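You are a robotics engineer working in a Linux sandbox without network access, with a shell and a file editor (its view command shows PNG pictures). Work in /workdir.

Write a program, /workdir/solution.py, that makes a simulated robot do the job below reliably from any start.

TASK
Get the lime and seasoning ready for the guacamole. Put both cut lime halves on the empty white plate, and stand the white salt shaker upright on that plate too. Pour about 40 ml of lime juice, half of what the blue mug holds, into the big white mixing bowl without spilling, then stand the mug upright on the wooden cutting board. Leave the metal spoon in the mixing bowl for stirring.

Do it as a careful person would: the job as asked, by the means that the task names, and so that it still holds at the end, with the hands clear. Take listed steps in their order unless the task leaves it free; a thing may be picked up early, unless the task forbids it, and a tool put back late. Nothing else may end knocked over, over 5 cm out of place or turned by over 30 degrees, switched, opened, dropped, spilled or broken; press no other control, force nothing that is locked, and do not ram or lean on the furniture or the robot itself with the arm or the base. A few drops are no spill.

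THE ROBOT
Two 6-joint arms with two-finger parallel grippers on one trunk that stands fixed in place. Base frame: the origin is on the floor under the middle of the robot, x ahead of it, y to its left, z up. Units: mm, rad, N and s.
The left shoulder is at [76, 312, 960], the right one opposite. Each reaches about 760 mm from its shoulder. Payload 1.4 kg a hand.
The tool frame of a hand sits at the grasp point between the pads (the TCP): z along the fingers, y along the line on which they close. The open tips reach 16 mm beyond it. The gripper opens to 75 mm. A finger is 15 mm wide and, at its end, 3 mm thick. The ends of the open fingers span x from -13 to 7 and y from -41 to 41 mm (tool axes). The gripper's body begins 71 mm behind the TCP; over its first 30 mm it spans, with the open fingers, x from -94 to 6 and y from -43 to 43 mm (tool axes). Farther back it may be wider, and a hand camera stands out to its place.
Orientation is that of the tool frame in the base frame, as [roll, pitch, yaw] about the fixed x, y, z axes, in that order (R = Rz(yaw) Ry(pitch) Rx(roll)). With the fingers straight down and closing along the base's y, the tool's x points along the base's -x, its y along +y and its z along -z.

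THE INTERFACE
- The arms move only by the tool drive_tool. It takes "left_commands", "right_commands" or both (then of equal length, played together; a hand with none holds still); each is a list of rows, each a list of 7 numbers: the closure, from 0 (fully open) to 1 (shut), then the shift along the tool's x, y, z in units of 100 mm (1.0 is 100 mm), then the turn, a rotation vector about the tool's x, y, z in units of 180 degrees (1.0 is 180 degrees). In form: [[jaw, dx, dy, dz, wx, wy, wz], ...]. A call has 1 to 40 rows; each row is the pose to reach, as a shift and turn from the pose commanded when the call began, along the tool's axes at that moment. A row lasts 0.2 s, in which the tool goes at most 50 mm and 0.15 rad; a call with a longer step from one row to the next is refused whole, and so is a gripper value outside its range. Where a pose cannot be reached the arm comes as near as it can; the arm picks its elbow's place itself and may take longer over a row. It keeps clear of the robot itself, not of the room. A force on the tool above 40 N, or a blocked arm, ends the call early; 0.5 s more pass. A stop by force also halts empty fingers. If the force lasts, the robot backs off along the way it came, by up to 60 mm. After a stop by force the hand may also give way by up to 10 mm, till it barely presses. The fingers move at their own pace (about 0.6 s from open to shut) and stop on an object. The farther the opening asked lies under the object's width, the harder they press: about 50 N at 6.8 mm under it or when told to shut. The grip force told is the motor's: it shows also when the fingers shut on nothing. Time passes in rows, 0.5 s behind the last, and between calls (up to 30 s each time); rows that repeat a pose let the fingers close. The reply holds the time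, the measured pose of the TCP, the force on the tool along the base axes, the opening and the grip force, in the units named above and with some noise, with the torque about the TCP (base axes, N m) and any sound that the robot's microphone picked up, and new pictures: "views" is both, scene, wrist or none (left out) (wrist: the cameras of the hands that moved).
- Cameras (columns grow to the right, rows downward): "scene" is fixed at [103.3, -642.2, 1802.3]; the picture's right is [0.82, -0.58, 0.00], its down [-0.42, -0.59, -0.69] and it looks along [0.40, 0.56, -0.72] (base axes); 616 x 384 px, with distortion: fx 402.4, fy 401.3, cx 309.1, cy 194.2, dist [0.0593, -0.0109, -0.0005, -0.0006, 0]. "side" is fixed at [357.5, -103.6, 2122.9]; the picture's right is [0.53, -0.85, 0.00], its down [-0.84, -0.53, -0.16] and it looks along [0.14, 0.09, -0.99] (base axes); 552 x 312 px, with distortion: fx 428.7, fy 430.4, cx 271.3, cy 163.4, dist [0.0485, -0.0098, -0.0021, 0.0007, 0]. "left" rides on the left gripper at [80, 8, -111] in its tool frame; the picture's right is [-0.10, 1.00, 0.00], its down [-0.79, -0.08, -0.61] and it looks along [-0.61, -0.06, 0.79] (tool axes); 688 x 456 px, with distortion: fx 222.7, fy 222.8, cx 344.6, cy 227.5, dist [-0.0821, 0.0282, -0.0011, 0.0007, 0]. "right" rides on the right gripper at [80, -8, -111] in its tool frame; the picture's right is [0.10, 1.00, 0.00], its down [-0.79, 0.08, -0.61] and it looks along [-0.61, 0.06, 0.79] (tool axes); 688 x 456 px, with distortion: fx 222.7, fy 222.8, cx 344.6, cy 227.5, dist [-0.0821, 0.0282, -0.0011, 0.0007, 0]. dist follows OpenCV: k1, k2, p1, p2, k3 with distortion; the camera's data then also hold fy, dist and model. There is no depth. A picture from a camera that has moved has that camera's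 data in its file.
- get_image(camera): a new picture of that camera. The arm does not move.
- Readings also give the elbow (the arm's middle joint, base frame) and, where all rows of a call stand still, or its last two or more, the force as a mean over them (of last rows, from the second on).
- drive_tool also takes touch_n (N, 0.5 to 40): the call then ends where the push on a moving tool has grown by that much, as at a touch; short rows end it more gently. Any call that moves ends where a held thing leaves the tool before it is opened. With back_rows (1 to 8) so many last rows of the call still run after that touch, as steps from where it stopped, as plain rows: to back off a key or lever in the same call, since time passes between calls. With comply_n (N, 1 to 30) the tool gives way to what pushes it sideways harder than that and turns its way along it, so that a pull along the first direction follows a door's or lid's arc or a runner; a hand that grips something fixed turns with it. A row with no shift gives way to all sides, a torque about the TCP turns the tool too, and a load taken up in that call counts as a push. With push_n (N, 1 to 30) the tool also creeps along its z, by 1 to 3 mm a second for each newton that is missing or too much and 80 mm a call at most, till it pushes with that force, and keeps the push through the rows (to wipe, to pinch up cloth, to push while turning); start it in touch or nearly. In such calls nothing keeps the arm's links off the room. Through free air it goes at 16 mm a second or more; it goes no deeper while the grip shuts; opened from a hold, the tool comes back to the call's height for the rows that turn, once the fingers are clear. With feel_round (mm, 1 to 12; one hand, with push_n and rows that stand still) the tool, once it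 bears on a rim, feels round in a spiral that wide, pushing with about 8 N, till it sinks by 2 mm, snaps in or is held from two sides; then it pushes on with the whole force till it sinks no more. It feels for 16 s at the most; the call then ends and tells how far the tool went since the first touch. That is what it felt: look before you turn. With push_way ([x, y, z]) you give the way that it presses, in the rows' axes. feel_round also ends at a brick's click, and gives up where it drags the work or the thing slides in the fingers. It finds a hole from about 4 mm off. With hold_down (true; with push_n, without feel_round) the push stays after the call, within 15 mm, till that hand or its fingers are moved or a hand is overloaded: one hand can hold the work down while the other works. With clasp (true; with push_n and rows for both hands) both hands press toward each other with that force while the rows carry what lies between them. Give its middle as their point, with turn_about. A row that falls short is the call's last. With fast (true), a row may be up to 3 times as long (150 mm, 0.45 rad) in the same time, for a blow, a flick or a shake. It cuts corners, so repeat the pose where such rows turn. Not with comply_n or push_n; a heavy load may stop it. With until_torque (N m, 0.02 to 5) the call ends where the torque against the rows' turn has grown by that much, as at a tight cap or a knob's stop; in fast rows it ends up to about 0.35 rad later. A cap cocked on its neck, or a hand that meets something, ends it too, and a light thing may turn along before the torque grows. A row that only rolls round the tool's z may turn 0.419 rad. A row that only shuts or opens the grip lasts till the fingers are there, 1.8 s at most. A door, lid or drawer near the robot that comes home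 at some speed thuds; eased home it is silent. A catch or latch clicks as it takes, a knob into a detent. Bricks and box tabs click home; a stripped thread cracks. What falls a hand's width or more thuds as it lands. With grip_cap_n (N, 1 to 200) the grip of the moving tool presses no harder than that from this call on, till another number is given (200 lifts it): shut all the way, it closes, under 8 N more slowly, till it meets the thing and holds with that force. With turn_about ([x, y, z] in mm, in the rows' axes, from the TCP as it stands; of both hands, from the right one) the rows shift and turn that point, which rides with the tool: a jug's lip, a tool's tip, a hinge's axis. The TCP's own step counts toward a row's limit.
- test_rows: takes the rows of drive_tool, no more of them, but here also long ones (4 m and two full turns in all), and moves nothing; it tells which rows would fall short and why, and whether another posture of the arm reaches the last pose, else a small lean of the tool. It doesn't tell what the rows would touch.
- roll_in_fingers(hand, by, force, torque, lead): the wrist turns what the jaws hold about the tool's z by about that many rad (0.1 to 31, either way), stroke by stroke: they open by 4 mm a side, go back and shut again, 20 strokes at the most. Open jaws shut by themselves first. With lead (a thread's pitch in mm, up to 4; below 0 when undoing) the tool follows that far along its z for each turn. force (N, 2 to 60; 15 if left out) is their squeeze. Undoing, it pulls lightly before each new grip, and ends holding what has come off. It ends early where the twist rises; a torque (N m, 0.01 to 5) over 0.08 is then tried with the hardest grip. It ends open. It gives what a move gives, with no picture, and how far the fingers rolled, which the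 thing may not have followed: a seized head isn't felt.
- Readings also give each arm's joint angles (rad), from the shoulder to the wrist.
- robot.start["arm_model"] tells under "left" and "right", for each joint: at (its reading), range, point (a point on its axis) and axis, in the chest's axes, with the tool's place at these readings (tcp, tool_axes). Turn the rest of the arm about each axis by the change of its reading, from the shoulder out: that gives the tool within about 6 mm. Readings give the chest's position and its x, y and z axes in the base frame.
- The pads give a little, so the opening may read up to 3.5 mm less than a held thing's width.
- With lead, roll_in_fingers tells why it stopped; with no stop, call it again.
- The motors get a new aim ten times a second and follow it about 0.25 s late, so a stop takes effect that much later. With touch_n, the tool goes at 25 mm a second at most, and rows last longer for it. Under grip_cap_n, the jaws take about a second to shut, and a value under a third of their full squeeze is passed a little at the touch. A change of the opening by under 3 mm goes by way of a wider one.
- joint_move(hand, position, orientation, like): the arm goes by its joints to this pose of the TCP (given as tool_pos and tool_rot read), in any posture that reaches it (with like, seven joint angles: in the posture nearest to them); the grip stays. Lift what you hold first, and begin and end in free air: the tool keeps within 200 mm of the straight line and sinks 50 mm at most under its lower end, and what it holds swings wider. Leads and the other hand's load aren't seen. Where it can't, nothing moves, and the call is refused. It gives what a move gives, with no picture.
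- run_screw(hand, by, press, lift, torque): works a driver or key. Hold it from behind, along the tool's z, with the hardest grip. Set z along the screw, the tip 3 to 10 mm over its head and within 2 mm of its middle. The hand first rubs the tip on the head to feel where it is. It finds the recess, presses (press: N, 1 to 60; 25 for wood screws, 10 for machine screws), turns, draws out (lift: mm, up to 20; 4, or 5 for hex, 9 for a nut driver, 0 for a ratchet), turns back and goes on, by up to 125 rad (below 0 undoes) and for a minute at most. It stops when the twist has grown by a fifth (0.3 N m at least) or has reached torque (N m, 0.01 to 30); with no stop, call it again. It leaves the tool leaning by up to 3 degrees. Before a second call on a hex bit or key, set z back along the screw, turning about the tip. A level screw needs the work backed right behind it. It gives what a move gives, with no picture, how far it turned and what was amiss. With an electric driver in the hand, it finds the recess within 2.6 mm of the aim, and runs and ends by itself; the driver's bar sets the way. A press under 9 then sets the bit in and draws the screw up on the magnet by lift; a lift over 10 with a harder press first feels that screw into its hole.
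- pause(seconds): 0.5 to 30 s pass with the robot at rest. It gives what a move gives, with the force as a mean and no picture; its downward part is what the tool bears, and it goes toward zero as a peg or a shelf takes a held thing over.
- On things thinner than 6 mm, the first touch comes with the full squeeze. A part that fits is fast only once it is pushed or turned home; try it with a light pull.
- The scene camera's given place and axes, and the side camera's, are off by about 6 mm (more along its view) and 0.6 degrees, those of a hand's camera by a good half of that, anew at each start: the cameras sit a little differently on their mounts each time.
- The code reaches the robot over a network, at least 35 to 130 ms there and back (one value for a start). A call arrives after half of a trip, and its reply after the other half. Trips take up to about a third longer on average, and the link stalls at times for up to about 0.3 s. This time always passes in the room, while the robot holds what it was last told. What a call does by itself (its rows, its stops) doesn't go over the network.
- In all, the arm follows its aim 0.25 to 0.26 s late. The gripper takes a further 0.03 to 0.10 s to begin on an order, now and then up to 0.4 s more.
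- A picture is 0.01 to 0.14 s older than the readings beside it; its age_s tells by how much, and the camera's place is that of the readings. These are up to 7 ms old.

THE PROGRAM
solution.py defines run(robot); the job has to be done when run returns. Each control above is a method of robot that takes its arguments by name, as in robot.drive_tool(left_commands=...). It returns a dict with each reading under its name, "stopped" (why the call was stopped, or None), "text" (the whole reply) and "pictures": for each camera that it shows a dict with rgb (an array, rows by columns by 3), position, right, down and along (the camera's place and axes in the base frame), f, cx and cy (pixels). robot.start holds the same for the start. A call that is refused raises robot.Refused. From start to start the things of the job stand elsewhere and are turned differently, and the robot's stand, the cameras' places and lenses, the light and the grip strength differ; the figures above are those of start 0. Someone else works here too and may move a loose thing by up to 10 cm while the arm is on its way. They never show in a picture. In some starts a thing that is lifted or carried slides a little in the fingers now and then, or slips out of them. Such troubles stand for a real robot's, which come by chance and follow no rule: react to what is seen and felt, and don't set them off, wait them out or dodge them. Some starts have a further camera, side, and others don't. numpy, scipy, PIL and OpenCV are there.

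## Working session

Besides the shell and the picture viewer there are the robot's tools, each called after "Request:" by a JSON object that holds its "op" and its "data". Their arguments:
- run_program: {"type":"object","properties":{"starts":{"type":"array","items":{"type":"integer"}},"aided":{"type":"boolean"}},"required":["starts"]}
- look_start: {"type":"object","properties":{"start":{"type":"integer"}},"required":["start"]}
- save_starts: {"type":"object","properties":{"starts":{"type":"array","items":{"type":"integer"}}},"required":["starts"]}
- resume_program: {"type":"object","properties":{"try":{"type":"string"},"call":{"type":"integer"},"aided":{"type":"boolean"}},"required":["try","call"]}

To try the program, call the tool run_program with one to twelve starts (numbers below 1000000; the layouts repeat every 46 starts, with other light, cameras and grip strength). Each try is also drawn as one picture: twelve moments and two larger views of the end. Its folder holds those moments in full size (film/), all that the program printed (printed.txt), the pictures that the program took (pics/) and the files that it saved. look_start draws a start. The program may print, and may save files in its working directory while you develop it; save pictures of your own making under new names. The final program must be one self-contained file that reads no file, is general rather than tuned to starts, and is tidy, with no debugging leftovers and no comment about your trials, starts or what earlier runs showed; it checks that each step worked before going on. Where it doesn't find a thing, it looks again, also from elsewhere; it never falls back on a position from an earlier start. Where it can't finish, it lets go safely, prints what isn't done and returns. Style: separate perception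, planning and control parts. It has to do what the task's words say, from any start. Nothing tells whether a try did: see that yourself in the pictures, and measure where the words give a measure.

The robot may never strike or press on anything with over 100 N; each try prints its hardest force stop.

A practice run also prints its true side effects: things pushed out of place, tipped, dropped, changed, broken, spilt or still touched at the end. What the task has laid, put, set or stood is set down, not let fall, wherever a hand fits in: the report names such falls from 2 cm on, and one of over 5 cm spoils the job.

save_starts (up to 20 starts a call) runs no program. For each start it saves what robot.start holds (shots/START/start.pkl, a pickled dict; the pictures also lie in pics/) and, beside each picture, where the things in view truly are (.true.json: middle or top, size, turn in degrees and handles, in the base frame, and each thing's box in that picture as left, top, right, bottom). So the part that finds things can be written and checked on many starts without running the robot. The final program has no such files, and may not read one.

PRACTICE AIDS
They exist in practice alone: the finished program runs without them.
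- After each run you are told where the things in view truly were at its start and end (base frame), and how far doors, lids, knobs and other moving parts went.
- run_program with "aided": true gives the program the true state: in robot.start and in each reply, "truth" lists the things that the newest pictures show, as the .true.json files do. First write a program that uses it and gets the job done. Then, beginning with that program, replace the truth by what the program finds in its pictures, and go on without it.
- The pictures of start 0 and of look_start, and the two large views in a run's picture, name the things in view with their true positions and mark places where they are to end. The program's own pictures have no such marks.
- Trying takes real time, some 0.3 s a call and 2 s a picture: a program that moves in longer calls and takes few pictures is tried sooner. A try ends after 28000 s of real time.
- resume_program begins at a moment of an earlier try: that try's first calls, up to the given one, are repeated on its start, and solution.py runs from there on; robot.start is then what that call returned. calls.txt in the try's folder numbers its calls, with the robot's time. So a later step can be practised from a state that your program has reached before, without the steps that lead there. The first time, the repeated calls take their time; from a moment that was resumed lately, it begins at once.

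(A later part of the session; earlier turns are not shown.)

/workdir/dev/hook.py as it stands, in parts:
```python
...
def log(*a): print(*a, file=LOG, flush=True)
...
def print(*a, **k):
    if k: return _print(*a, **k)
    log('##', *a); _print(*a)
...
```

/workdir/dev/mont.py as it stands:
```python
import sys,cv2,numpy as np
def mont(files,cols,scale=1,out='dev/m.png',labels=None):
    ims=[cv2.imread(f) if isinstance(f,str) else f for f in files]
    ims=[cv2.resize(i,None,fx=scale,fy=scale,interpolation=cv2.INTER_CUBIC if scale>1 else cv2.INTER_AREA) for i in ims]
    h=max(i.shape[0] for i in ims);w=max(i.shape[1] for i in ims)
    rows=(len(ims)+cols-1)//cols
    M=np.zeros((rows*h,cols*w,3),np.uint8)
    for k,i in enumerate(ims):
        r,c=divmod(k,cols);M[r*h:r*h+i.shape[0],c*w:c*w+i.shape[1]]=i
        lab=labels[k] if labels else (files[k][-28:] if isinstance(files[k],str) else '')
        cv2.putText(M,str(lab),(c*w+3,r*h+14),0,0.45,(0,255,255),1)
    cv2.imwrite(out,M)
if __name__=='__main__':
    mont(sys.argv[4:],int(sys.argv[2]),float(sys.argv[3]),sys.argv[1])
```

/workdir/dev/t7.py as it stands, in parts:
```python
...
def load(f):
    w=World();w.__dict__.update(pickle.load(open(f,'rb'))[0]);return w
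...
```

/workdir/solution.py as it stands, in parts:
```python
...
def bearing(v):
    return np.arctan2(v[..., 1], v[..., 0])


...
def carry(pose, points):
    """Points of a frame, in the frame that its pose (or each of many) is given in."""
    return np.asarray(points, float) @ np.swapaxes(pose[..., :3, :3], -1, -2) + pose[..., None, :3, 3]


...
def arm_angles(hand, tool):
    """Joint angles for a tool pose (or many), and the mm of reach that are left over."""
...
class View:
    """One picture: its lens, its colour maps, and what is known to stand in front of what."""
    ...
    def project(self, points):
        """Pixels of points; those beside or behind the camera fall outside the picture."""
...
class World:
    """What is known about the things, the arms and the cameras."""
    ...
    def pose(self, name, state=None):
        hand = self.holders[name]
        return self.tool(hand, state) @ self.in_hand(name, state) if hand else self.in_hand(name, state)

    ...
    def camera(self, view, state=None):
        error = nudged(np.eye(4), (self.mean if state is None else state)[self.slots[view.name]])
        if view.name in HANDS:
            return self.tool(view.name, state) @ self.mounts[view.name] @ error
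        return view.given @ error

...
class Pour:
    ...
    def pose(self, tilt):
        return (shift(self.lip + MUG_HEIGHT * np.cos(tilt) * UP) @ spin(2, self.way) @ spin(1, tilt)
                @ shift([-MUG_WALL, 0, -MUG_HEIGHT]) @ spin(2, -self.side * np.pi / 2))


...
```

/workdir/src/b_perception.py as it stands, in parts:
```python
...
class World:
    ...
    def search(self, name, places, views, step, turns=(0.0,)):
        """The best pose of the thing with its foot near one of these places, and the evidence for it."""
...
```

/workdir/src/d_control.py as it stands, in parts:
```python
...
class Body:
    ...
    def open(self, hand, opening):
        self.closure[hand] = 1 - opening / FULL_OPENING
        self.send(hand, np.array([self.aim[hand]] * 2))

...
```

```bash
cd /workdir; grep -n "PLAN salt" runs/041_start290/log.txt | head; awk '/^PLAN salt/{f=1} f' runs/041_start290/log.txt | head -70 | cut -c1-200; python dev/mont.py dev/m.png 2 1.0 runs/041_start290/v068.jpg runs/041_start290/v072.jpg runs/041_start290/v077.jpg runs/041_start290/v081.jpg
```

```text
111:PLAN salt right cost 0.59 
149:PLAN salt right cost 0.62 
173:PLAN salt right cost 0.58 
197:PLAN salt right cost 0.60 
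223:PLAN salt right cost 0.59 
PLAN salt right cost 0.59 
PARK left cpu 47
    call 56 t=116.5 r rows 2 at [ 580.3 -463.5  996.8] p42 lead [-1.  0.  9.] F [6.1, -2.7, 1.1] w 71.8 g 0.0 
    call 57 t=119.0 r rows 9 at [ 599.8 -275.1 1106.7] p57 lead [-0.6  0.1  8. ] F [4.5, 0.2, 1.7] w 71.8 g 0.0 
    call 58 t=120.5 r rows 4 at [ 599.5 -274.9 1049.5] p58 lead [-0.4 -0.6  5.2] F [7.9, 0.8, 3.2] w 71.8 g 0.1 
   settled [ 1.1 -0.5  2.9]
  see 59 right dtool [-0.9 -1.2 -0.3] [-0.2  0.  -0.2] boa:0.13/1.00 bow:0.78/0.52 pla:0.29/1.00 sec:0.51/1.00 sal:1.00/0.94
  see 60 scene dtool [0. 0. 0.] [0. 0. 0.] boa:0.85/0.96 bow:1.00/1.00 mug:0.69/1.00 pla:0.33/1.00 fir:0.37/1.00 sal:0.80/0.92 spo:1.00/0.87
    call 61 t=124.3 r rows 6 at [ 623.6 -277.1 1027.2] p59 lead [ 3.6 -1.3 -2.9] F [-5.1, 0.0, -1.7] w 71.8 g 0.0 
    call 62 t=125.7 r rows 4 at [ 624.5 -274.9 1018.9] p58 lead [ 0.   1.5 -8.3] F [-1.7, 0.1, 0.5] w 71.8 g 0.1 
   settled [-0.6 -0.9  1.5]
  see 63 right dtool [-0.   0.3  0.8] [-0.  -0.1 -0. ] boa:0.14/1.00 bow:0.71/0.31 pla:0.26/1.00 sec:0.38/1.00 sal:1.00/0.74
    call 64 t=128.0 r rows 5 at [ 637.3 -277.2  999.9] p58 lead [ 4.3 -2.2 -1.2] F [-5.2, 0.2, -1.3] w 71.8 g 0.1 
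    call 65 t=129.3 r rows 3 at [ 638.  -275.4 1000.4] p58 lead [ 4.3  0.4 -3.1] F [-3.7, -0.1, -0.8] w 71.8 g 0.0 
   settled [ 1.  -0.5  0. ]
TAKE salt right cpu 49
    call 66 t=131.5 r rows 3 at [ 640.8 -275.1 1003.1] p59 lead [ 1.6  0.1 -5.9] F [-2.5, -1.0, 0.6] w 39.2 g 36.0 {'grip_cap_n': 40}
    call 67 t=133.9 r rows 9 at [ 625.5 -274.2 1061.6] p58 lead [ 1.9  0.4 23.3] F [-0.1, -0.5, -3.8] w 39.2 g 36.0 
   settled [-0.1 -0.8  4.7]
  see 68 right dtool [-0.5 -0.4 -1.6] [-0.   0.2 -0.2] boa:0.15/0.95 bow:0.68/0.55 pla:0.18/1.00 sal:0.70/0.84
    held salt foot [ 624.2 -275.   991.7] tilt 0.1 moved [0.3 0.4 0.1] [-0.1 -0.8  0.1]
SET_DOWN salt plate cpu 50
    !! stopped in row 8 (right hand): the held thing left the tool; the commanded pose is now the measured one stopped in row 8 (right hand): the held thing left the tool; the commanded pose is now th
## Trouble: the right arm was stopped: stopped in row 8 (right hand): the held thing left the tool; the commanded pose is now the measured one
RECOVER cpu 51
    call 70 t=138.8 r rows 2 at [ 607.4 -394.2 1080. ] p59 lead [ 2.8 -0.8  4.4] F [-2.0, -0.7, -1.2] w 24.9 g 0.0 
    call 71 t=141.0 r rows 8 at [ 569.8 -383.7 1124.9] p58 lead [-2.8 -1.  13.1] F [-0.1, -0.6, -2.0] w 24.9 g 0.0 
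  see 72 scene dtool [0. 0. 0.] [0. 0. 0.] boa:0.89/0.97 bow:1.00/1.00 mug:0.69/1.00 pla:1.00/1.00 fir:1.00/1.00 sec:1.00/1.00 spo:1.00/0.85
  see 73 side dtool [0. 0. 0.] [0. 0. 0.] boa:0.85/0.97 bow:1.00/1.00 mug:0.84/1.00 pla:0.55/1.00 fir:0.50/1.00 sec:0.37/0.67 spo:1.00/0.98
PARK left cpu 52
PARK right cpu 52
    call 74 t=146.3 r rows 12 at [ 266.9 -380.3 1153.2] p36 lead [ 0.9  1.9 -3.8] F [2.0, 0.6, 2.2] w 24.9 g 0.1 
   settled [ 3.1  0.3 -3.2]
  see 75 scene dtool [0. 0. 0.] [0. 0. 0.] boa:0.89/0.97 bow:1.00/1.00 mug:0.69/1.00 pla:1.00/1.00 fir:1.00/1.00 sec:1.00/1.00 spo:1.00/0.85
  see 76 side dtool [0. 0. 0.] [0. 0. 0.] boa:0.85/0.97 bow:1.00/1.00 mug:0.84/1.00 pla:1.00/1.00 fir:1.00/1.00 sec:1.00/0.81 spo:1.00/0.98
  see 77 left dtool [ 0.  -0.3  0.1] [-0. -0. -0.] boa:0.67/1.00 bow:0.60/0.97 mug:0.70/0.96 pla:0.44/1.00 sec:1.00/0.90 spo:1.00/0.83
  see 78 right dtool [1.  0.1 1.3] [-0.1 -0.4  0.2] boa:0.73/0.95 bow:0.85/0.94 mug:0.69/0.80 pla:1.00/0.99 fir:0.76/1.00 sec:0.63/1.00 spo:0.21/0.40
  search salt [ 728.  -329.8  915. ] yaw 0 merit 0.96
PLAN salt right cost 0.62 
PARK left cpu 61
    call 79 t=156.5 r rows 2 at [ 267.1 -379.6 1154. ] p36 lead [ 1.8  1.4 -3.3] F [1.3, 0.0, 1.3] w 71.7 g 0.1 
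    call 80 t=160.4 r rows 16 at [ 683.9 -330.9 1036. ] p58 lead [ 5.6  2.3 -4.7] F [-6.5, -0.5, -2.7] w 71.7 g 0.1 
   settled [ 3.5  1.1 -3.6]
  see 81 right dtool [-1.5 -1.2 -1.1] [ 0.1 -0.1 -0. ] boa:0.22/0.86 bow:0.43/0.40 pla:0.13/1.00 sal:1.00/0.14
  see 82 scene dtool [0. 0. 0.] [0. 0. 0.] boa:0.85/0.97 bow:1.00/1.00 mug:0.69/1.00 pla:0.72/1.00 sec:0.87/1.00 spo:1.00/0.87 sal:0.82/0.30
  search salt [ 728.  -329.8  915. ] yaw 0 merit 0.58
  see 81 right dtool [-0.1 -0.  -0. ] [-0. -0.  0.] boa:0.22/0.86 bow:0.43/0.40 pla:0.13/1.00 sal:1.00/0.14
  see 82 scene dtool [0. 0. 0.] [0. 0. 0.] boa:0.85/0.97 bow:1.00/1.00 mug:0.69/1.00 pla:0.72/1.00 sec:0.87/1.00 spo:1.00/0.87 sal:0.82/0.26
  see 83 side dtool [0. 0. 0.] [0. 0. 0.] boa:0.82/0.97 bow:1.00/1.00 mug:0.84/1.00 pla:0.13/1.00 spo:1.00/0.98 sal:0.50/0.91
## Trouble: the salt isn't where it was
RECOVER cpu 66
  see 84 scene dtool [0. 0. 0.] [0. 0. 0.] boa:0.89/0.96 bow:1.00/1.00 mug:0.69/1.00 pla:0.72/1.00 sec:0.87/1.00 spo:1.00/0.87
  see 85 side dtool [0. 0. 0.] [0. 0. 0.] boa:0.85/0.97 bow:1.00/1.00 mug:0.84/1.00 pla:0.13/1.00 spo:1.00/0.98
PARK left cpu 68
PARK right cpu 68
    call 86 t=171.6 r rows 16 at [ 268.2 -380.6 1151.6] p35 lead [ 0.5  2.8 -2. ] F [1.8, -0.7, 3.9] w 71.7 g 0.0 
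   settled [ 1.8  0.6 -1.6]
  see 87 scene dtool [0. 0. 0.] [0. 0. 0.] boa:0.89/0.97 bow:1.00/1.00 mug:0.69/1.00 pla:1.00/1.00 fir:1.00/1.00 sec:1.00/1.00 spo:1.00/0.87
  see 88 side dtool [0. 0. 0.] [0. 0. 0.] boa:0.85/0.97 bow:1.00/1.00 mug:0.84/1.00 pla:1.00/1.00 fir:1.00/1.00 sec:1.00/0.81 spo:1.00/0.98
  see 89 left dtool [-0.  -0.1  0. ] [ 0. -0. -0.] boa:0.67/1.00 bow:0.60/0.97 mug:0.70/0.96 pla:0.44/1.00 sec:1.00/0.80 spo:1.00/0.90
  see 90 right dtool [0.8 0.3 0.7] [-0.1 -0.2  0.2] boa:0.73/1.00 bow:0.66/0.90 mug:0.67/0.80 pla:1.00/0.99 fir:0.76/0.94 sec:0.63/1.00 spo:0.21/0.60
  search salt [ 723.8 -321.1  915. ] yaw 0 merit 1.04
PLAN salt right cost 0.58 
PARK left cpu 76
    call 91 t=181.3 r rows 2 at [ 268.8 -380.3 1152. ] p35 lead [ 0.7  2.9 -1.8] F [1.0, 0.0, 2.2] w 71.7 g 0.1 
    call 92 t=185.2 r rows 16 at [ 682.4 -320.7 1038.2] p58 lead [ 3.1  0.9 -6.6] F [-7.2, 0.2, -2.5] w 71.7 g 0.0 
   settled [ 0.9 -0.3 -5.8]
  see 93 right dtool [-1.  -0.8 -0.4] [ 0.1 -0.  -0.1] boa:0.18/1.00 bow:0.45/0.34 pla:0.12/1.00 sal:1.00/0.17
  see 94 scene dtool [0. 0. 0.] [0. 0. 0.] boa:0.85/0.97 bow:1.00/1.00 mug:0.69/1.00 pla:0.68/1.00 sec:0.87/1.00 spo:1.00/0.87 sal:0.83/0.29
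  search salt [ 728.8 -326.1  915. ] yaw 0 merit 0.61
```

View /workdir/dev/m.png

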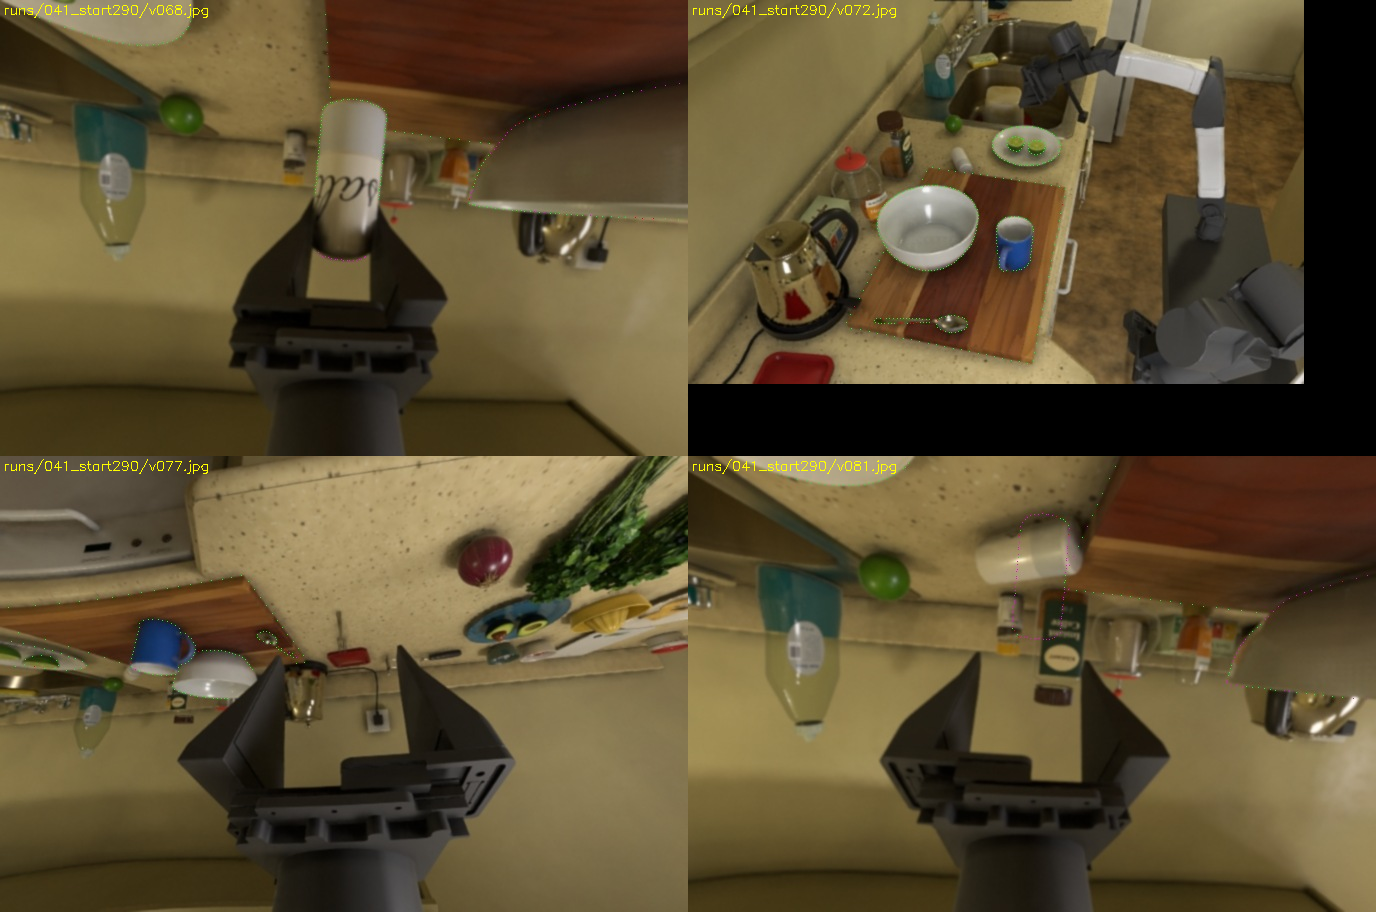

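```bash
cd /workdir; python - <<'E'
import glob,re,os
n=0
for d in sorted(glob.glob('runs/0*_start*')):
    f=d+'/log.txt'
    if not os.path.exists(f): continue
    L=open(f).read().split('\n')
    if not any(l.startswith('TAKE') for l in L): continue
    n+=1
    last=None;stage=None;lastcall=None
    for i,l in enumerate(L):
        if l.startswith(('TAKE','SET_DOWN','POUR','LET_GO','LAY')): 
            stage=l.split(' cpu')[0]
            if l.startswith('TAKE'): last=l.split(' cpu')[0]
        if l.startswith('## Trouble') and ('left the tool' in l or 'slipped' in l):
            nxt=[x for x in L[i:i+4] if 'call' in x][:1]
            z=re.search(r'at (\[.*?\])',nxt[0])[1] if nxt else ''
            row=re.search(r'row (\d+)',l)
            print(d[5:],last,'|',stage,'| row',row and row[1],z,'OK' if '## All is done.' in L else 'x')
print(n)
E
```

```text
012_start6 TAKE spoon | TAKE spoon | row 8 [ 482.3  198.2 1088.5] x
012_start6 TAKE spoon | TAKE spoon | row 4 [ 415.1  198.8 1033.5] x
018_start195 TAKE salt right | TAKE salt right | row 7 [ 773.4 -166.1 1041.7] x
022_start250 TAKE salt right | TAKE salt right | row 8 [ 733.3 -229.1 1087.5] x
029_start279 TAKE spoon left | TAKE spoon left | row 8 [ 581.4  181.1 1016.7] OK
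029_start296 TAKE salt right | TAKE salt right | row 9 [ 728.9 -231.2 1086.4] OK
030_start281 TAKE spoon left | TAKE spoon left | row 8 [ 472.2  178.9 1010.8] OK
030_start287 TAKE salt right | TAKE salt right | row 1 [ 786.3 -174.2 1013.8] x
030_start289 TAKE spoon right | TAKE spoon right | row 6 [ 485.8  -42.4 1075.8] OK
041_start290 TAKE salt right | SET_DOWN salt plate | row 8 [ 607.4 -394.2 1080. ] x
041_start291 TAKE spoon left | TAKE spoon left | row 7 [ 746.4  185.6 1059.7] OK
041_start295 TAKE mug left | TAKE mug left | row 21 [ 536.3    0.4 1071.2] OK
041_start295 TAKE spoon right | TAKE spoon right | row 8 [ 471.7  -20.9 1011.4] OK
041_start379 TAKE spoon left | TAKE spoon left | row 9 [ 669.2  246.  1018.2] OK
60
```

```bash
cd /workdir; python - <<'E'
import pickle,cv2,numpy as np
ims=[]
for n,(x,y) in (('081',(340,95)),('093',(340,95)),('068',(350,180)),('063',(350,180)),('059',(350,160))):
    w,name,raw=pickle.load(open(f'runs/041_start290/w{n}.pkl','rb')) if False else (None,None,None)
E
ls runs/041_start290/pics | head -60 | tr '\n' ' '
```

```text
000_left.json 000_left.png 000_right.json 000_right.png 000_scene.json 000_scene.png 000_side.json 000_side.png 005_scene.json 005_scene.png 006_side.json 006_side.png 007_left.json 007_left.png 008_right.json 008_right.png 012_right.json 012_right.png 013_scene.json 013_scene.png 015_right.json 015_right.png 021_right.json 021_right.png 024_right.json 024_right.png 025_scene.json 025_scene.png 029_right.json 029_right.png 035_right.json 035_right.png 042_right.json 042_right.png 043_scene.json 043_scene.png 045_right.json 045_right.png 054_right.json 054_right.png 060_right.json 060_right.png 061_scene.json 061_scene.png 063_right.json 063_right.png 069_right.json 069_right.png 074_right.json 074_right.png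 075_scene.json 075_scene.png 078_right.json 078_right.png 084_right.json 084_right.png 089_scene.json 089_scene.png 090_side.json 090_side.png 
```

```bash
cd /workdir; for r in 041_start291 041_start295 041_start379 030_start281 030_start289 029_start279; do echo "== $r"; grep -n -B6 -A3 "^## Trouble.*left the tool" runs/$r/log.txt | grep -v "see \|!!" | cut -c1-170 | tail -9; done; echo; grep -h -A2 "^TAKE spoon" runs/041*/log.txt runs/040*/log.txt | grep grip_cap | cut -c1-170
```

```text
== 041_start291
397-    call 208 t=437.1 l rows 6 at [ 742.1  189.6 1083.3] p78 lead [ 3.  -1.3 -6.3] F [0.1, -0.3, 0.5] w 10.4 g 28.5 
398-    call 209 t=438.3 l rows 3 at [ 742.5  188.5 1077.9] p78 lead [ 0.6 -2.1  3.1] F [2.5, -0.1, 0.8] w 10.4 g 28.3 
399-   settled [-0.5 -0.8  1.3]
401-    held spoon foot [688.3 226.9 976.5] tilt 48.6 moved [-0.5  0.7  0.5] [ 0.5  0.3 -0.6]
403:## Trouble: the left arm was stopped: stopped in row 7 (left hand): the held thing left the tool; the commanded pose is now the measured one
404-RECOVER cpu 159
405-    call 212 t=442.8 l rows 2 at [ 746.4  185.6 1059.7] p78 lead [ 0.2 -0.1  0.3] F [-5.3, 0.4, -1.7] w 24.8 g 0.1 
406-    call 213 t=444.8 l rows 7 at [ 702.2  208.2 1093.6] p77 lead [-2.8  2.5  7.6] F [7.1, -1.2, 1.6] w 24.8 g 0.0 
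== 041_start295
389-    call 222 t=428.3 r rows 3 at [474.2 -13.8 951.7] p44 lead [0.9 1.  1.4] F [-3.7, -2.2, -0.3] w 34.5 g 0.1 
390-   settled [ 0.6 -0.5  1.1]
391-TAKE spoon right cpu 127
392-    call 223 t=429.9 r rows 5 at [474.5 -13.1 949.4] p44 lead [-0.9 -0.6 -7. ] F [4.2, 1.0, 5.2] w 34.5 g 0.0 
393-    call 224 t=432.2 r rows 3 at [473.5 -12.1 949.1] p44 lead [ 0.1 -1.5 -6.7] F [0.6, -0.2, 2.3] w 9.8 g 36.5 {'grip_cap_n': 30}
395:## Trouble: the right arm was stopped: stopped in row 8 (right hand): the held thing left the tool; the commanded pose is now the measured one
396-RECOVER cpu 127
397-    call 226 t=436.2 r rows 2 at [ 471.7  -20.9 1011.4] p45 lead [-0.2  0.3  0.1] F [0.5, -0.7, -0.4] w 25.2 g 0.0 
398-    call 227 t=438.2 r rows 7 at [ 468.3  -52.6 1070.6] p45 lead [ 0.7  0.6 -3.3] F [-4.6, -0.9, -4.7] w 25.2 g 0.0 
== 041_start379
362-    call 211 t=425.0 l rows 5 at [681.9 245.1 959.9] p51 lead [ 4.5  0.8 -7.4] F [-5.6, 0.4, -0.8] w 33.5 g 0.1 
363-   settled [0.4 0.1 1. ]
364-TAKE spoon left cpu 117
365-    call 212 t=426.9 l rows 6 at [683.5 245.6 949.7] p51 lead [-0.1  0.6 -9.9] F [4.5, -1.2, 2.6] w 33.5 g 0.1 
366-    call 213 t=429.1 l rows 3 at [682.8 245.9 950.2] p51 lead [  0.6   0.3 -10.4] F [-1.7, 0.2, 0.7] w 6.2 g 48.1 {'grip_cap_n': 30}
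368:## Trouble: the left arm was stopped: stopped in row 9 (left hand): the held thing left the tool; the commanded pose is now the measured one
369-RECOVER cpu 117
370-    call 215 t=433.1 l rows 2 at [ 669.2  246.  1018.2] p51 lead [ 0.   0.1 -0.1] F [-0.8, 1.1, 0.0] w 24.7 g 0.1 
371-    call 216 t=435.4 l rows 8 at [ 635.4  246.  1069.3] p51 lead [-2.4 -3.1 10.5] F [2.4, 0.4, -0.4] w 24.7 g 0.1 
== 030_start281
344-    call 187 t=316.9 l rows 5 at [476.9 168.6 952.4] p44 lead [ 1.  -1.4 -2.6] F [0.0, 0.5, 1.5] w 34.2 g 0.1 
345-   settled [0.3 0.2 0.2]
346-TAKE spoon left cpu 77
347-    call 188 t=318.3 l rows 4 at [478.  168.7 950. ] p44 lead [-0.2 -1.5 -6.2] F [0.9, 1.4, 3.6] w 34.2 g 0.0 
348-    call 189 t=320.5 l rows 3 at [478.  168.5 949.9] p44 lead [-0.2 -1.3 -6.2] F [0.7, -0.4, 4.0] w 9.6 g 28.0 {'grip_cap_n': 30}
350:## Trouble: the left arm was stopped: stopped in row 8 (left hand): the held thing left the tool; the commanded pose is now the measured one
351-RECOVER cpu 77
352-    call 191 t=324.4 l rows 2 at [ 472.2  178.9 1010.8] p44 lead [ 0.  -0.1  0. ] F [-1.5, -0.8, -0.8] w 25.1 g 0.0 
353-    call 192 t=326.5 l rows 8 at [ 455.7  205.2 1066.2] p44 lead [-1.  -0.5  7.8] F [-0.4, -0.5, -2.7] w 25.1 g 0.0 
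== 030_start289
332-    call 185 t=325.8 r rows 3 at [488.7 -34.9 949.8] p38 lead [-2.6 -2.2 -8. ] F [2.8, 1.6, 3.6] w 9.9 g 26.4 {'grip_cap_n': 30}
333-    call 186 t=328.0 r rows 8 at [ 485.7  -45.  1016.7] p38 lead [ 1.6  0.5 -2.3] F [-6.1, -2.0, -2.4] w 9.9 g 26.4 
334-   settled [-0.3  0.3 -2.7]
336-    held spoon foot [ 518.6   63.3 1002.9] tilt 0.2 moved [ 0.2 -0.4  0. ] [-0.3  0.1  0. ]
338:## Trouble: the right arm was stopped: stopped in row 6 (right hand): the held thing left the tool; the commanded pose is now the measured one
339-RECOVER cpu 83
340-    call 189 t=332.9 r rows 2 at [ 485.8  -42.4 1075.8] p46 lead [ 0.4 -0.   0.2] F [-0.3, 1.0, -0.3] w 25.2 g 0.0 
341-    call 190 t=334.9 r rows 7 at [ 471.9  -71.9 1133.4] p46 lead [ 2.   0.2 -2.1] F [-2.6, 0.9, -2.8] w 25.2 g 0.0 
== 029_start279
247-    call 130 t=246.7 l rows 5 at [589.1 179.4 960.9] p40 lead [ 1.7  2.8 -7.5] F [-2.1, 0.2, 1.0] w 33.9 g 0.1 
248-   settled [0.7 0.3 1.1]
249-TAKE spoon left cpu 69
250-    call 131 t=248.2 l rows 4 at [589.8 179.7 955. ] p40 lead [ 0.9  2.3 -7.5] F [0.0, -1.1, 1.3] w 33.9 g 0.0 
251-    call 132 t=250.9 l rows 3 at [590.1 181.1 954.5] p40 lead [ 0.6  0.9 -7. ] F [1.5, -0.1, 1.5] w 5.8 g 33.5 {'grip_cap_n': 30}
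253:## Trouble: the left arm was stopped: stopped in row 8 (left hand): the held thing left the tool; the commanded pose is now the measured one
254-RECOVER cpu 69
255-    call 134 t=254.8 l rows 2 at [ 581.4  181.1 1016.7] p40 lead [ 0.   0.  -0.1] F [-0.5, 0.7, 0.0] w 24.9 g 0.0 
256-    call 135 t=256.8 l rows 7 at [ 555.6  179.5 1067.4] p39 lead [-2.4 -0.  10.8] F [1.2, -0.3, -2.3] w 24.9 g 0.0 

    call 149 t=294.3 l rows 3 at [489.6 200.8 949.4] p45 lead [ 0.4  1.4 -5.4] F [-0.7, -0.8, 2.1] w 9.5 g 26.9 {'grip_cap_n': 30}
    call 148 t=284.9 l rows 3 at [605.3 184.7 949.8] p45 lead [-3.1  1.7 -9.5] F [3.6, -2.4, 2.7] w 10.3 g 28.5 {'grip_cap_n': 30}
    call 200 t=416.8 l rows 3 at [550.8 407.3 951.3] p29 lead [ -2.2   0.7 -10. ] F [1.4, 0.2, 3.9] w 10.4 g 26.5 {'grip_cap_n': 30}
    call 151 t=285.8 l rows 3 at [577.7 157.1 950. ] p44 lead [-3.5  0.1 -8.3] F [-0.6, 0.2, 1.3] w 9.8 g 30.1 {'grip_cap_n': 30}
    call 144 t=282.1 l rows 3 at [647.3 177.8 951.7] p50 lead [ 0.6  1.6 -5.3] F [-6.7, 2.0, -0.1] w 6.1 g 27.2 {'grip_cap_n': 30}
    call 172 t=335.4 r rows 3 at [467.8  38.7 950. ] p45 lead [ -1.4  -1.2 -11.5] F [-1.6, -1.3, 0.6] w 9.7 g 28.2 {'grip_cap_n': 30}
    call 200 t=383.1 l rows 3 at [497.5 534.  950.6] p38 lead [-0.9  0.5 -3.4] F [6.1, 0.7, 3.5] w 10.8 g 30.7 {'grip_cap_n': 30}
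    call 197 t=381.7 l rows 3 at [579.8 146.  954.5] p46 lead [ 1.8 -0.2  0.1] F [4.2, -1.2, 1.2] w 5.9 g 31.1 {'grip_cap_n': 30}
    call 224 t=432.2 r rows 3 at [473.5 -12.1 949.1] p44 lead [ 0.1 -1.5 -6.7] F [0.6, -0.2, 2.3] w 9.8 g 36.5 {'grip_cap_n': 30}
    call 256 t=496.8 r rows 3 at [465.  -23.7 949.2] p44 lead [-1.6  0.7 -4. ] F [-0.2, -0.4, 1.8] w 9.6 g 27.4 {'grip_cap_n': 30}
    call 243 t=493.0 l rows 3 at [489.4 181.  950.6] p45 lead [-1.6  0.7 -7.8] F [0.3, 0.7, 2.0] w 9.9 g 26.5 {'grip_cap_n': 30}
    call 213 t=429.1 l rows 3 at [682.8 245.9 950.2] p51 lead [  0.6   0.3 -10.4] F [-1.7, 0.2, 0.7] w 6.2 g 48.1 {'grip_cap_n': 30}
    call 240 t=488.3 l rows 3 at [681.  244.9 949.5] p51 lead [ 0.5 -0.7 -6.5] F [-2.4, 0.3, 0.0] w 6.2 g 32.5 {'grip_cap_n': 30}
    call 273 t=562.5 r rows 3 at [525.5   6.2 952.3] p44 lead [  0.2   0.7 -11.8] F [3.5, 0.7, 4.3] w 9.6 g 32.2 {'grip_cap_n': 30}
    call 314 t=606.5 l rows 3 at [581.7 443.2 949.7] p44 lead [-1.2 -0.4 -7.4] F [-2.0, -0.2, 1.0] w 9.5 g 28.1 {'grip_cap_n': 30}
    call 267 t=501.3 l rows 3 at [580.6 441.4 949.4] p45 lead [ -1.1  -0.1 -11. ] F [-1.5, 0.5, 1.6] w 9.8 g 29.0 {'grip_cap_n': 30}
```

```bash
cd /workdir; cat > dev/t9.py <<'E'
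import sys,glob,re,pickle
sys.path.insert(0,'.')
import numpy as np
import solution as S
np.set_printoptions(precision=1,suppress=True)
for r in sys.argv[1:]:
    L=open(f'runs/{r}/log.txt').read().split('\n')
    for i,l in enumerate(L):
        if l.startswith('## Trouble') and 'left the tool' in l:
            name=[x for x in L[:i] if x.startswith('TAKE')][-1].split()[1]
            t=max(k for k in range(i) if L[k].startswith('TAKE'))
            before=[int(x.split()[1]) for x in L[:t] if x.startswith('  see')][-1]
            t2=[k for k in range(i,len(L)) if L[k].startswith('TAKE')]
            if not t2: continue
            after=[int(x.split()[1]) for x in L[:t2[0]] if x.startswith('  see')][-1]
            out=[]
            for n in (before,after):
                try:
                    d,_,_=pickle.load(open(f'runs/{r}/w{n:03d}.pkl','rb'))
                    w=S.World(); w.__dict__.update(d); p=w.pose(name); out.append((p[:3,3],round(S.bearing(p[:3,0])/S.DEG)))
                except Exception as e: out.append(str(e))
            print(r,name,out)
E
python dev/t9.py 041_start291 041_start295 041_start379 030_start281 030_start289 029_start279; rm -f log.txt joints.pkl; grep -h "left the tool" runs/041_start295/log.txt | cut -c1-420 | head -3; grep -B8 -m1 "^## Trouble.*left the tool" runs/041_start295/log.txt | cut -c1-170
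```

```text
041_start295 mug [(array([546.8,  35.5, 935.2]), -83), (array([547.3,  28.2, 935. ]), -65)]
041_start295 spoon [(array([492.5,  98.9, 935. ]), 81), (array([473.5,  89.6, 935. ]), 86)]
041_start379 spoon [(array([631.7, 241.7, 935.1]), -177), (array([629.3, 243. , 935. ]), -177)]
030_start281 spoon [(array([542.5,  75.6, 935. ]), -55), (array([538.2,  88.6, 935. ]), -53)]
030_start289 spoon [(array([522.5,  70.2, 935.1]), 71), (array([490.9, -18.5, 935. ]), 68)]
029_start279 spoon [(array([537.4, 178.4, 934.8]), -179), (array([541.4, 175.3, 935. ]), -176)]
    !! stopped in row 21 (left hand): the held thing left the tool; the commanded pose is now the measured one stopped in row 21 (left hand): the held thing left the tool; the commanded pose is now the measured one
## Trouble: the left arm was stopped: stopped in row 21 (left hand): the held thing left the tool; the commanded pose is now the measured one
    !! stopped in row 8 (right hand): the held thing left the tool; the commanded pose is now the measured one stopped in row 8 (right hand): the held thing left the tool; the commanded pose is now the measured one
   settled [ 1.  -1.7  1.6]
  see 91 left dtool [-1.  -1.2  0. ] [-0.1  0.1 -0.3] boa:0.25/0.85 bow:0.34/0.93 mug:0.69/0.89 pla:0.69/0.53 fir:1.00/1.00 sec:1.00/0.78 sal:0.64/0.71 spo:0.65/0.68
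    call 92 t=168.7 l rows 4 at [ 534.9    0.4 1020. ] p55 lead [ 3.5 -0.4 -2.3] F [-4.4, 1.8, -0.1] w 42.0 g 0.1 
    call 93 t=169.9 l rows 3 at [ 535.8    1.7 1019.4] p55 lead [ 0.6  2.4 -5.9] F [-0.9, -0.8, 1.4] w 42.0 g 0.1 
   settled [-1.3 -0.2 -0.7]
TAKE mug left cpu 60
    call 94 t=171.3 l rows 3 at [ 536.3    3.4 1019.3] p55 lead [ 0.1  0.7 -5.9] F [-1.7, 0.7, 2.1] w 9.9 g 59.0 {'grip_cap_n': 60}
    !! stopped in row 21 (left hand): the held thing left the tool; the commanded pose is now the measured one stopped in row 21 (left hand): the held thing left the tool
## Trouble: the left arm was stopped: stopped in row 21 (left hand): the held thing left the tool; the commanded pose is now the measured one
```

```bash
cd /workdir; cat > dev/t10.py <<'E'
import sys,glob,re,pickle
sys.path.insert(0,'.')
import numpy as np,cv2
import solution as S
tiles=[]
def crop(r,n,centre=None,half=None):
    d,name,raw=pickle.load(open(f'runs/{r}/w{n:03d}.pkl','rb'))
    w=S.World(); w.__dict__.update(d); v=S.View(name,raw); v.pose=w.camera(v)
    c=np.array(centre) if centre is not None else S.carry(w.pose('salt'),[[0,0,45]])[0]
    px=v.project(c[None])[0]; h=int(75*v.focal[0]/np.linalg.norm(c-v.eye)*1.2)
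    im=cv2.getRectSubPix(np.uint8(raw['rgb']),(2*h,2*h),tuple(map(float,px)))
    im=cv2.resize(im,(270,270),interpolation=cv2.INTER_CUBIC)[...,::-1].copy()
    cv2.putText(im,f'{r[-3:]} {n} {name}',(3,12),0,0.45,(0,255,255))
    tiles.append(im)
for n in (59,63,68): crop('041_start290',n)
for n in (81,93,75,76,78): crop('041_start290',n,(738,-344,935))
for r in ('041_start286','041_start288','041_start291','041_start292','041_start293','041_start294','041_start295'):
    L=open(f'runs/{r}/log.txt').read().split('\n')
    i=[k for k,l in enumerate(L) if l.startswith('PLAN salt')][0]
    n=[int(x.split()[1]) for x in L[i:] if x.startswith('  see')][0]
    crop(r,n)
cv2.imwrite('dev/m.png',np.vstack([np.hstack(tiles[i:i+5]) for i in range(0,15,5)]))
E
python dev/t10.py; rm -f log.txt joints.pkl
```

```text
(no output)
```

View /workdir/dev/m.png

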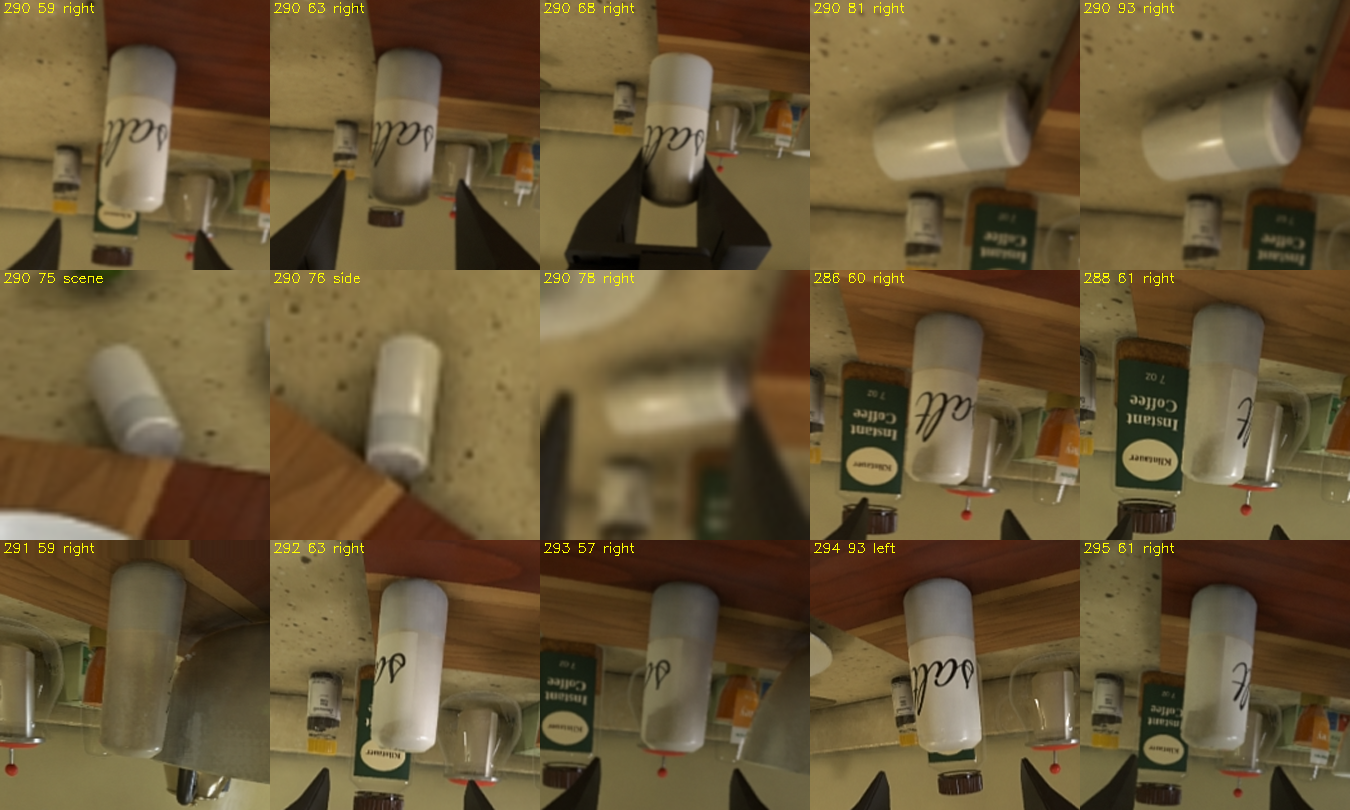

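```bash
cd /workdir; awk '/^POUR/{f=1} f' runs/041_start297/log.txt | grep -v "^  see" | sed -n 14,75p | cut -c1-250
```

```text
    call 95 t=189.6 r rows 3 at [470.9 -42.5 987.1] p50 lead [ 2.9  1.9 -0.5] F [-1.3, -0.4, 0.1] w 12.7 g 55.9 {'grip_cap_n': 60}
    call 96 t=195.4 r rows 26 at [ 466.2  -57.8 1047.3] p49 lead [ 4.   8.3 20.9] F [-5.3, -1.0, -5.4] w 12.7 g 56.0 
   settled [2.2 2.1 3.4]
    held mug foot [473.9  -2.  996.4] tilt 2.9 moved [-1.7 -1.1 -0.7] [-0.2  2.   0.3]
    held mug foot [473.9  -2.  996.4] tilt 2.8 moved [-1.7 -1.2 -0.9] [-0.1  1.9  0.2]
    held mug foot [474.   -0.4 995.2] tilt 3.6 moved [-1.8 -1.2  0.7] [-0.7  2.8 -0.6]
    call 100 t=200.9 r rows 7 at [ 464.5  -56.8 1106.5] p49 lead [ 1.4  8.3 20.1] F [3.6, 0.4, 0.1] w 12.7 g 56.3 
    call 101 t=205.9 r rows 22 at [ 600.7   16.1 1163.3] p74 lead [-2.  -0.  42.1] F [-0.1, 0.0, -4.0] w 12.7 g 56.0 
    call 102 t=207.9 r rows 7 at [ 602.5   18.  1097.2] p64 lead [-2.3  4.  45.6] F [6.5, 2.1, -0.9] w 12.7 g 55.6 
    call 103 t=210.2 r rows 8 at [ 598.1   19.3 1109. ] p66 lead [-1.5  3.4 42.3] F [8.8, 3.4, 0.8] w 12.7 g 55.6 
   settled [ 2.2 -0.9 -3.6]
    held mug foot [ 637.    74.8 1073.2] tilt 47.6 moved [-1.8 -1.5  0. ] [-0.6  3.  -0.7]
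    held mug foot [ 637.9   74.5 1073.6] tilt 47.7 moved [-2.6 -1.4  0.2] [-0.8  1.6 -0.7]
    call 106 t=215.8 r rows 14 at [ 602.3   16.8 1101.8] p72 lead [-4.  -0.7 40.8] F [-4.7, -0.7, -5.3] w 12.7 g 55.5 
   settled [-0.7  1.1 -0. ]
    held mug foot [ 638.4   80.4 1077.9] tilt 60.8 moved [-2.3 -1.4  1.2] [-0.6  2.6 -1. ]
    held mug foot [ 638.6   80.5 1077.8] tilt 60.6 moved [-2.7 -1.5  1.2] [-0.5  1.6 -1.1]
    held mug foot [ 638.6   80.3 1077.9] tilt 60.6 moved [-2.7 -1.5  1.2] [-1.1  1.5 -1.6]
   JUICE 66 fit 0.00 scene
    call 110 t=226.0 r rows 33 at [ 602.7   13.  1099. ] p79 lead [-5.8 -1.6 36.5] F [2.4, 1.6, -3.0] w 12.7 g 55.7 
   settled [-0.1  0.8 -3.2]
    held mug foot [ 636.2   81.4 1083.9] tilt 73.6 moved [-2.4 -1.7  1.4] [-1.2  2.2 -1.8]
    held mug foot [ 636.3   81.6 1083.6] tilt 73.5 moved [-2.5 -1.8  1.5] [-1.3  1.6 -2. ]
    held mug foot [ 636.4   81.4 1083.6] tilt 73.6 moved [-2.6 -1.8  1.4] [-2.   1.4 -2.5]
    call 114 t=231.4 r rows 10 at [ 603.    13.8 1098.8] p80 lead [-6.6 -1.7 38.3] F [-2.0, 0.0, -4.2] w 12.6 g 55.3 
   WAIT tilt 75.67 [] []
    call 116 t=236.0 r rows 12 at [ 596.9   17.2 1114.6] p71 lead [-0.9  3.5 28.7] F [7.7, 2.2, 1.1] w 12.6 g 55.7 
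    call 117 t=237.8 r rows 6 at [ 601.2   16.9 1105.2] p70 lead [-0.1  2.8 27.5] F [-2.3, -0.5, -3.2] w 12.6 g 56.3 
   settled [-0.3  0.9 -1.3]
    held mug foot [ 638.4   79.4 1077.4] tilt 60.6 moved [-2.2 -1.9  1.4] [-1.9  2.8 -2.4]
    held mug foot [ 638.7   78.7 1077.8] tilt 60.4 moved [-3. -2.  1.] [-1.9  0.9 -2.6]
    held mug foot [ 638.8   78.2 1077.6] tilt 60.4 moved [-3.1 -2.1  0.8] [-2.5  0.7 -3.1]
   JUICE 66 fit 0.00 scene
    call 121 t=243.8 r rows 11 at [ 607.5   15.  1133.8] p68 lead [-6.9  9.5 -0. ] F [-28.9, -13.4, -18.4] w 12.6 g 56.0 
    !! stopped in row 1 (right hand): the force on the tool passed its limit at 40 N (the readings are from after the stop); the commanded pose is now the measured one stopped in row 1 (right hand): the force on the tool passed its limit at 40 N (the
## Trouble: the right arm was stopped: stopped in row 1 (right hand): the force on the tool passed its limit at 40 N (the readings are from after the stop); the commanded pose is now the measured one
RECOVER cpu 88
    held mug foot [ 658.9   39.4 1003.7] tilt 45.2 moved [-1.4 -2.2 -1.3] [-2.6 -4.9 -2.3]
    held mug foot [ 658.4   38.9 1003.1] tilt 45.5 moved [-1.  -2.6 -1.6] [-2.5 -4.3 -2. ]
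POUR cpu 90
SET_DOWN mug cpu 90
    call 125 t=249.9 r rows 8 at [ 618.    -5.2 1065.2] p63 lead [ 4.3  0.8 51.8] F [7.3, 3.6, 0.1] w 12.6 g 56.4 
    call 126 t=254.5 r rows 20 at [ 464.1 -267.9 1204.9] p53 lead [ 4.9  1.1 23.5] F [-2.1, 1.1, -4.9] w 12.6 g 56.3 
    call 127 t=257.5 r rows 12 at [ 460.4 -266.1 1054.7] p44 lead [13.   2.5 20.6] F [-2.2, -0.2, -5.6] w 12.6 g 55.9 
   settled [ 2.3 -1.  -2. ]
    held mug foot [ 501.7 -244.2  998.4] tilt 2.1 moved [ 0.9 -2.2 -1.8] [-1.6 -4.2 -3.1]
    held mug foot [ 499.3 -244.9  993.5] tilt 12.1 moved [ 5.9 -2.  -0.1] [-3.3  5.9 -2.7]
    call 130 t=262.5 r rows 11 at [ 461.  -267.9 1015.2] p56 lead [14.7  2.5 23.3] F [0.1, 0.6, -0.3] w 12.6 g 55.8 
    call 131 t=264.3 r rows 6 at [ 461.4 -266.7 1007.4] p55 lead [16.4  3.8 23.2] F [0.8, -1.2, -1.9] w 12.6 g 56.1 
    call 132 t=265.9 r rows 5 at [ 461.3 -264.6 1004.6] p55 lead [16.1  4.3 24. ] F [-0.3, -0.1, -3.3] w 12.6 g 56.1 
    call 133 t=267.5 r rows 5 at [ 460.5 -267.1 1002.6] p55 lead [17.4  2.2 26.1] F [-2.9, 0.8, -4.6] w 12.6 g 56.1 
   settled [3.7 0.8 2.8]
    held mug foot [ 507.8 -242.   949.5] tilt 2.8 moved [ 7.3 -2.2 -1.1] [-3.5  7.3 -2.7]
    call 135 t=270.6 r rows 8 at [ 465.8 -264.2  986.9] p57 lead [16.3  3.1 22.3] F [1.1, -0.7, -0.7] w 12.6 g 55.7 
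    call 136 t=272.3 r rows 5 at [ 466.6 -263.3  986.4] p57 lead [15.7  2.1 20.8] F [-1.9, 0.5, -6.8] w 12.6 g 55.3 
   settled [ 1.7 -0.4 -1.2]
    call 137 t=274.3 r rows 7 at [ 463.2 -266.   986.5] p56 lead [ 1.3  2.5 -5.1] F [0.5, 1.7, -2.0] w 12.6 g 55.9 
LET_GO mug cpu 94
    call 138 t=275.5 r rows 2 at [ 457.5 -265.   982.3] p54 lead [ 6.6  1.4 -0.5] F [-0.4, 1.2, -1.3] w 38.2 g 0.0 
    call 139 t=277.7 r rows 8 at [ 420.  -283.2 1039.3] p52 lead [4.  0.8 2.7] F [1.1, 0.3, -3.5] w 38.2 g 0.1 
PLAN mug right cost 1.39 
PARK left cpu 102
```

```bash
cd /workdir; cat > dev/t11.py <<'E'
import sys,pickle
sys.path.insert(0,'.')
import numpy as np
import solution as S
np.set_printoptions(precision=2,suppress=True,linewidth=200)
f=open(sys.argv[1],'rb'); lo,hi=int(sys.argv[2]),int(sys.argv[3])
while True:
    try: n,h,poses,read,q,load,F=pickle.load(f)
    except EOFError: break
    if lo<=n<=hi:
        print(n,h,'q',np.array(q),'F',F)
        a,r=S.arm_angles(h,read); print('   read ',a,'reach %.1f'%r)
        for p in (poses[0],poses[len(poses)//2],poses[-3],poses[-1]):
            a,r=S.arm_angles(h,p); print('   aim  ',a,'reach %.1f'%r)
E
python dev/t11.py runs/041_start297/joints.pkl 114 122; rm -f log.txt joints.pkl; grep -n "!!" runs/041_start297/log.txt | cut -c1-330;  python dev/mont.py dev/m.png 2 1.0 runs/041_start297/v118.jpg runs/041_start297/v119.jpg runs/041_start297/v123.jpg runs/041_start297/v124.jpg
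```

```text
114 right q [ 0.29  0.69  0.    1.14 -0.11  0.78  1.3 ] F [-2.0, 0.0, -4.2]
   read  [ 0.29  0.69  1.14 -0.11  0.78  1.3 ] reach 50.8
   aim   [ 0.29  0.66  1.1  -0.13  0.78  1.26] reach 46.5
   aim   [ 0.29  0.65  1.12 -0.19  0.77  1.3 ] reach 49.1
   aim   [ 0.28  0.65  1.12 -0.19  0.77  1.31] reach 49.4
   aim   [ 0.28  0.66  1.12 -0.17  0.77  1.31] reach 48.9
116 right q [0.33 0.72 0.   0.84 0.34 0.91 1.  ] F [7.7, 2.2, 1.1]
   read  [0.32 0.72 0.84 0.34 0.91 1.  ] reach 23.1
   aim   [ 0.29  0.66  1.1  -0.15  0.78  1.29] reach 46.8
   aim   [0.32 0.7  0.87 0.2  0.87 1.05] reach 25.3
   aim   [0.33 0.71 0.8  0.28 0.9  1.  ] reach 20.0
   aim   [0.33 0.71 0.81 0.28 0.9  1.  ] reach 21.1
117 right q [0.33 0.75 0.   0.82 0.36 0.92 0.99] F [-2.3, -0.5, -3.2]
   read  [0.32 0.75 0.82 0.36 0.92 0.99] reach 21.3
   aim   [0.33 0.72 0.8  0.28 0.9  1.  ] reach 20.2
   aim   [0.33 0.74 0.79 0.29 0.9  1.  ] reach 19.3
   aim   [0.33 0.74 0.79 0.29 0.9  1.  ] reach 19.3
   aim   [0.33 0.73 0.81 0.28 0.9  1.  ] reach 20.5
121 right q [0.36 0.86 0.   0.42 0.65 1.07 0.79] F [-28.9, -13.4, -18.4]
   read  [0.36 0.86 0.43 0.64 1.07 0.79] reach 2.4
   aim   [0.33 0.74 0.76 0.31 0.91 0.98] reach 17.7
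   aim   [0.36 0.93 0.28 0.7  1.02 0.81] reach 0.1
   aim   [0.37 0.92 0.25 0.73 1.04 0.79] reach 0.0
   aim   [0.37 0.95 0.24 0.74 1.04 0.79] reach 0.0
221:    !! stopped in row 1 (right hand): the force on the tool passed its limit at 40 N (the readings are from after the stop); the commanded pose is now the measured one stopped in row 1 (right hand): the force on the tool passed its limit at 40 N (the readings are from after the stop); the commanded pose is now the measured o
293:    !! stopped in row 14 (right hand): the arm was blocked; the commanded pose is now the measured one stopped in row 14 (right hand): the arm was blocked; the commanded pose is now the measured one
```

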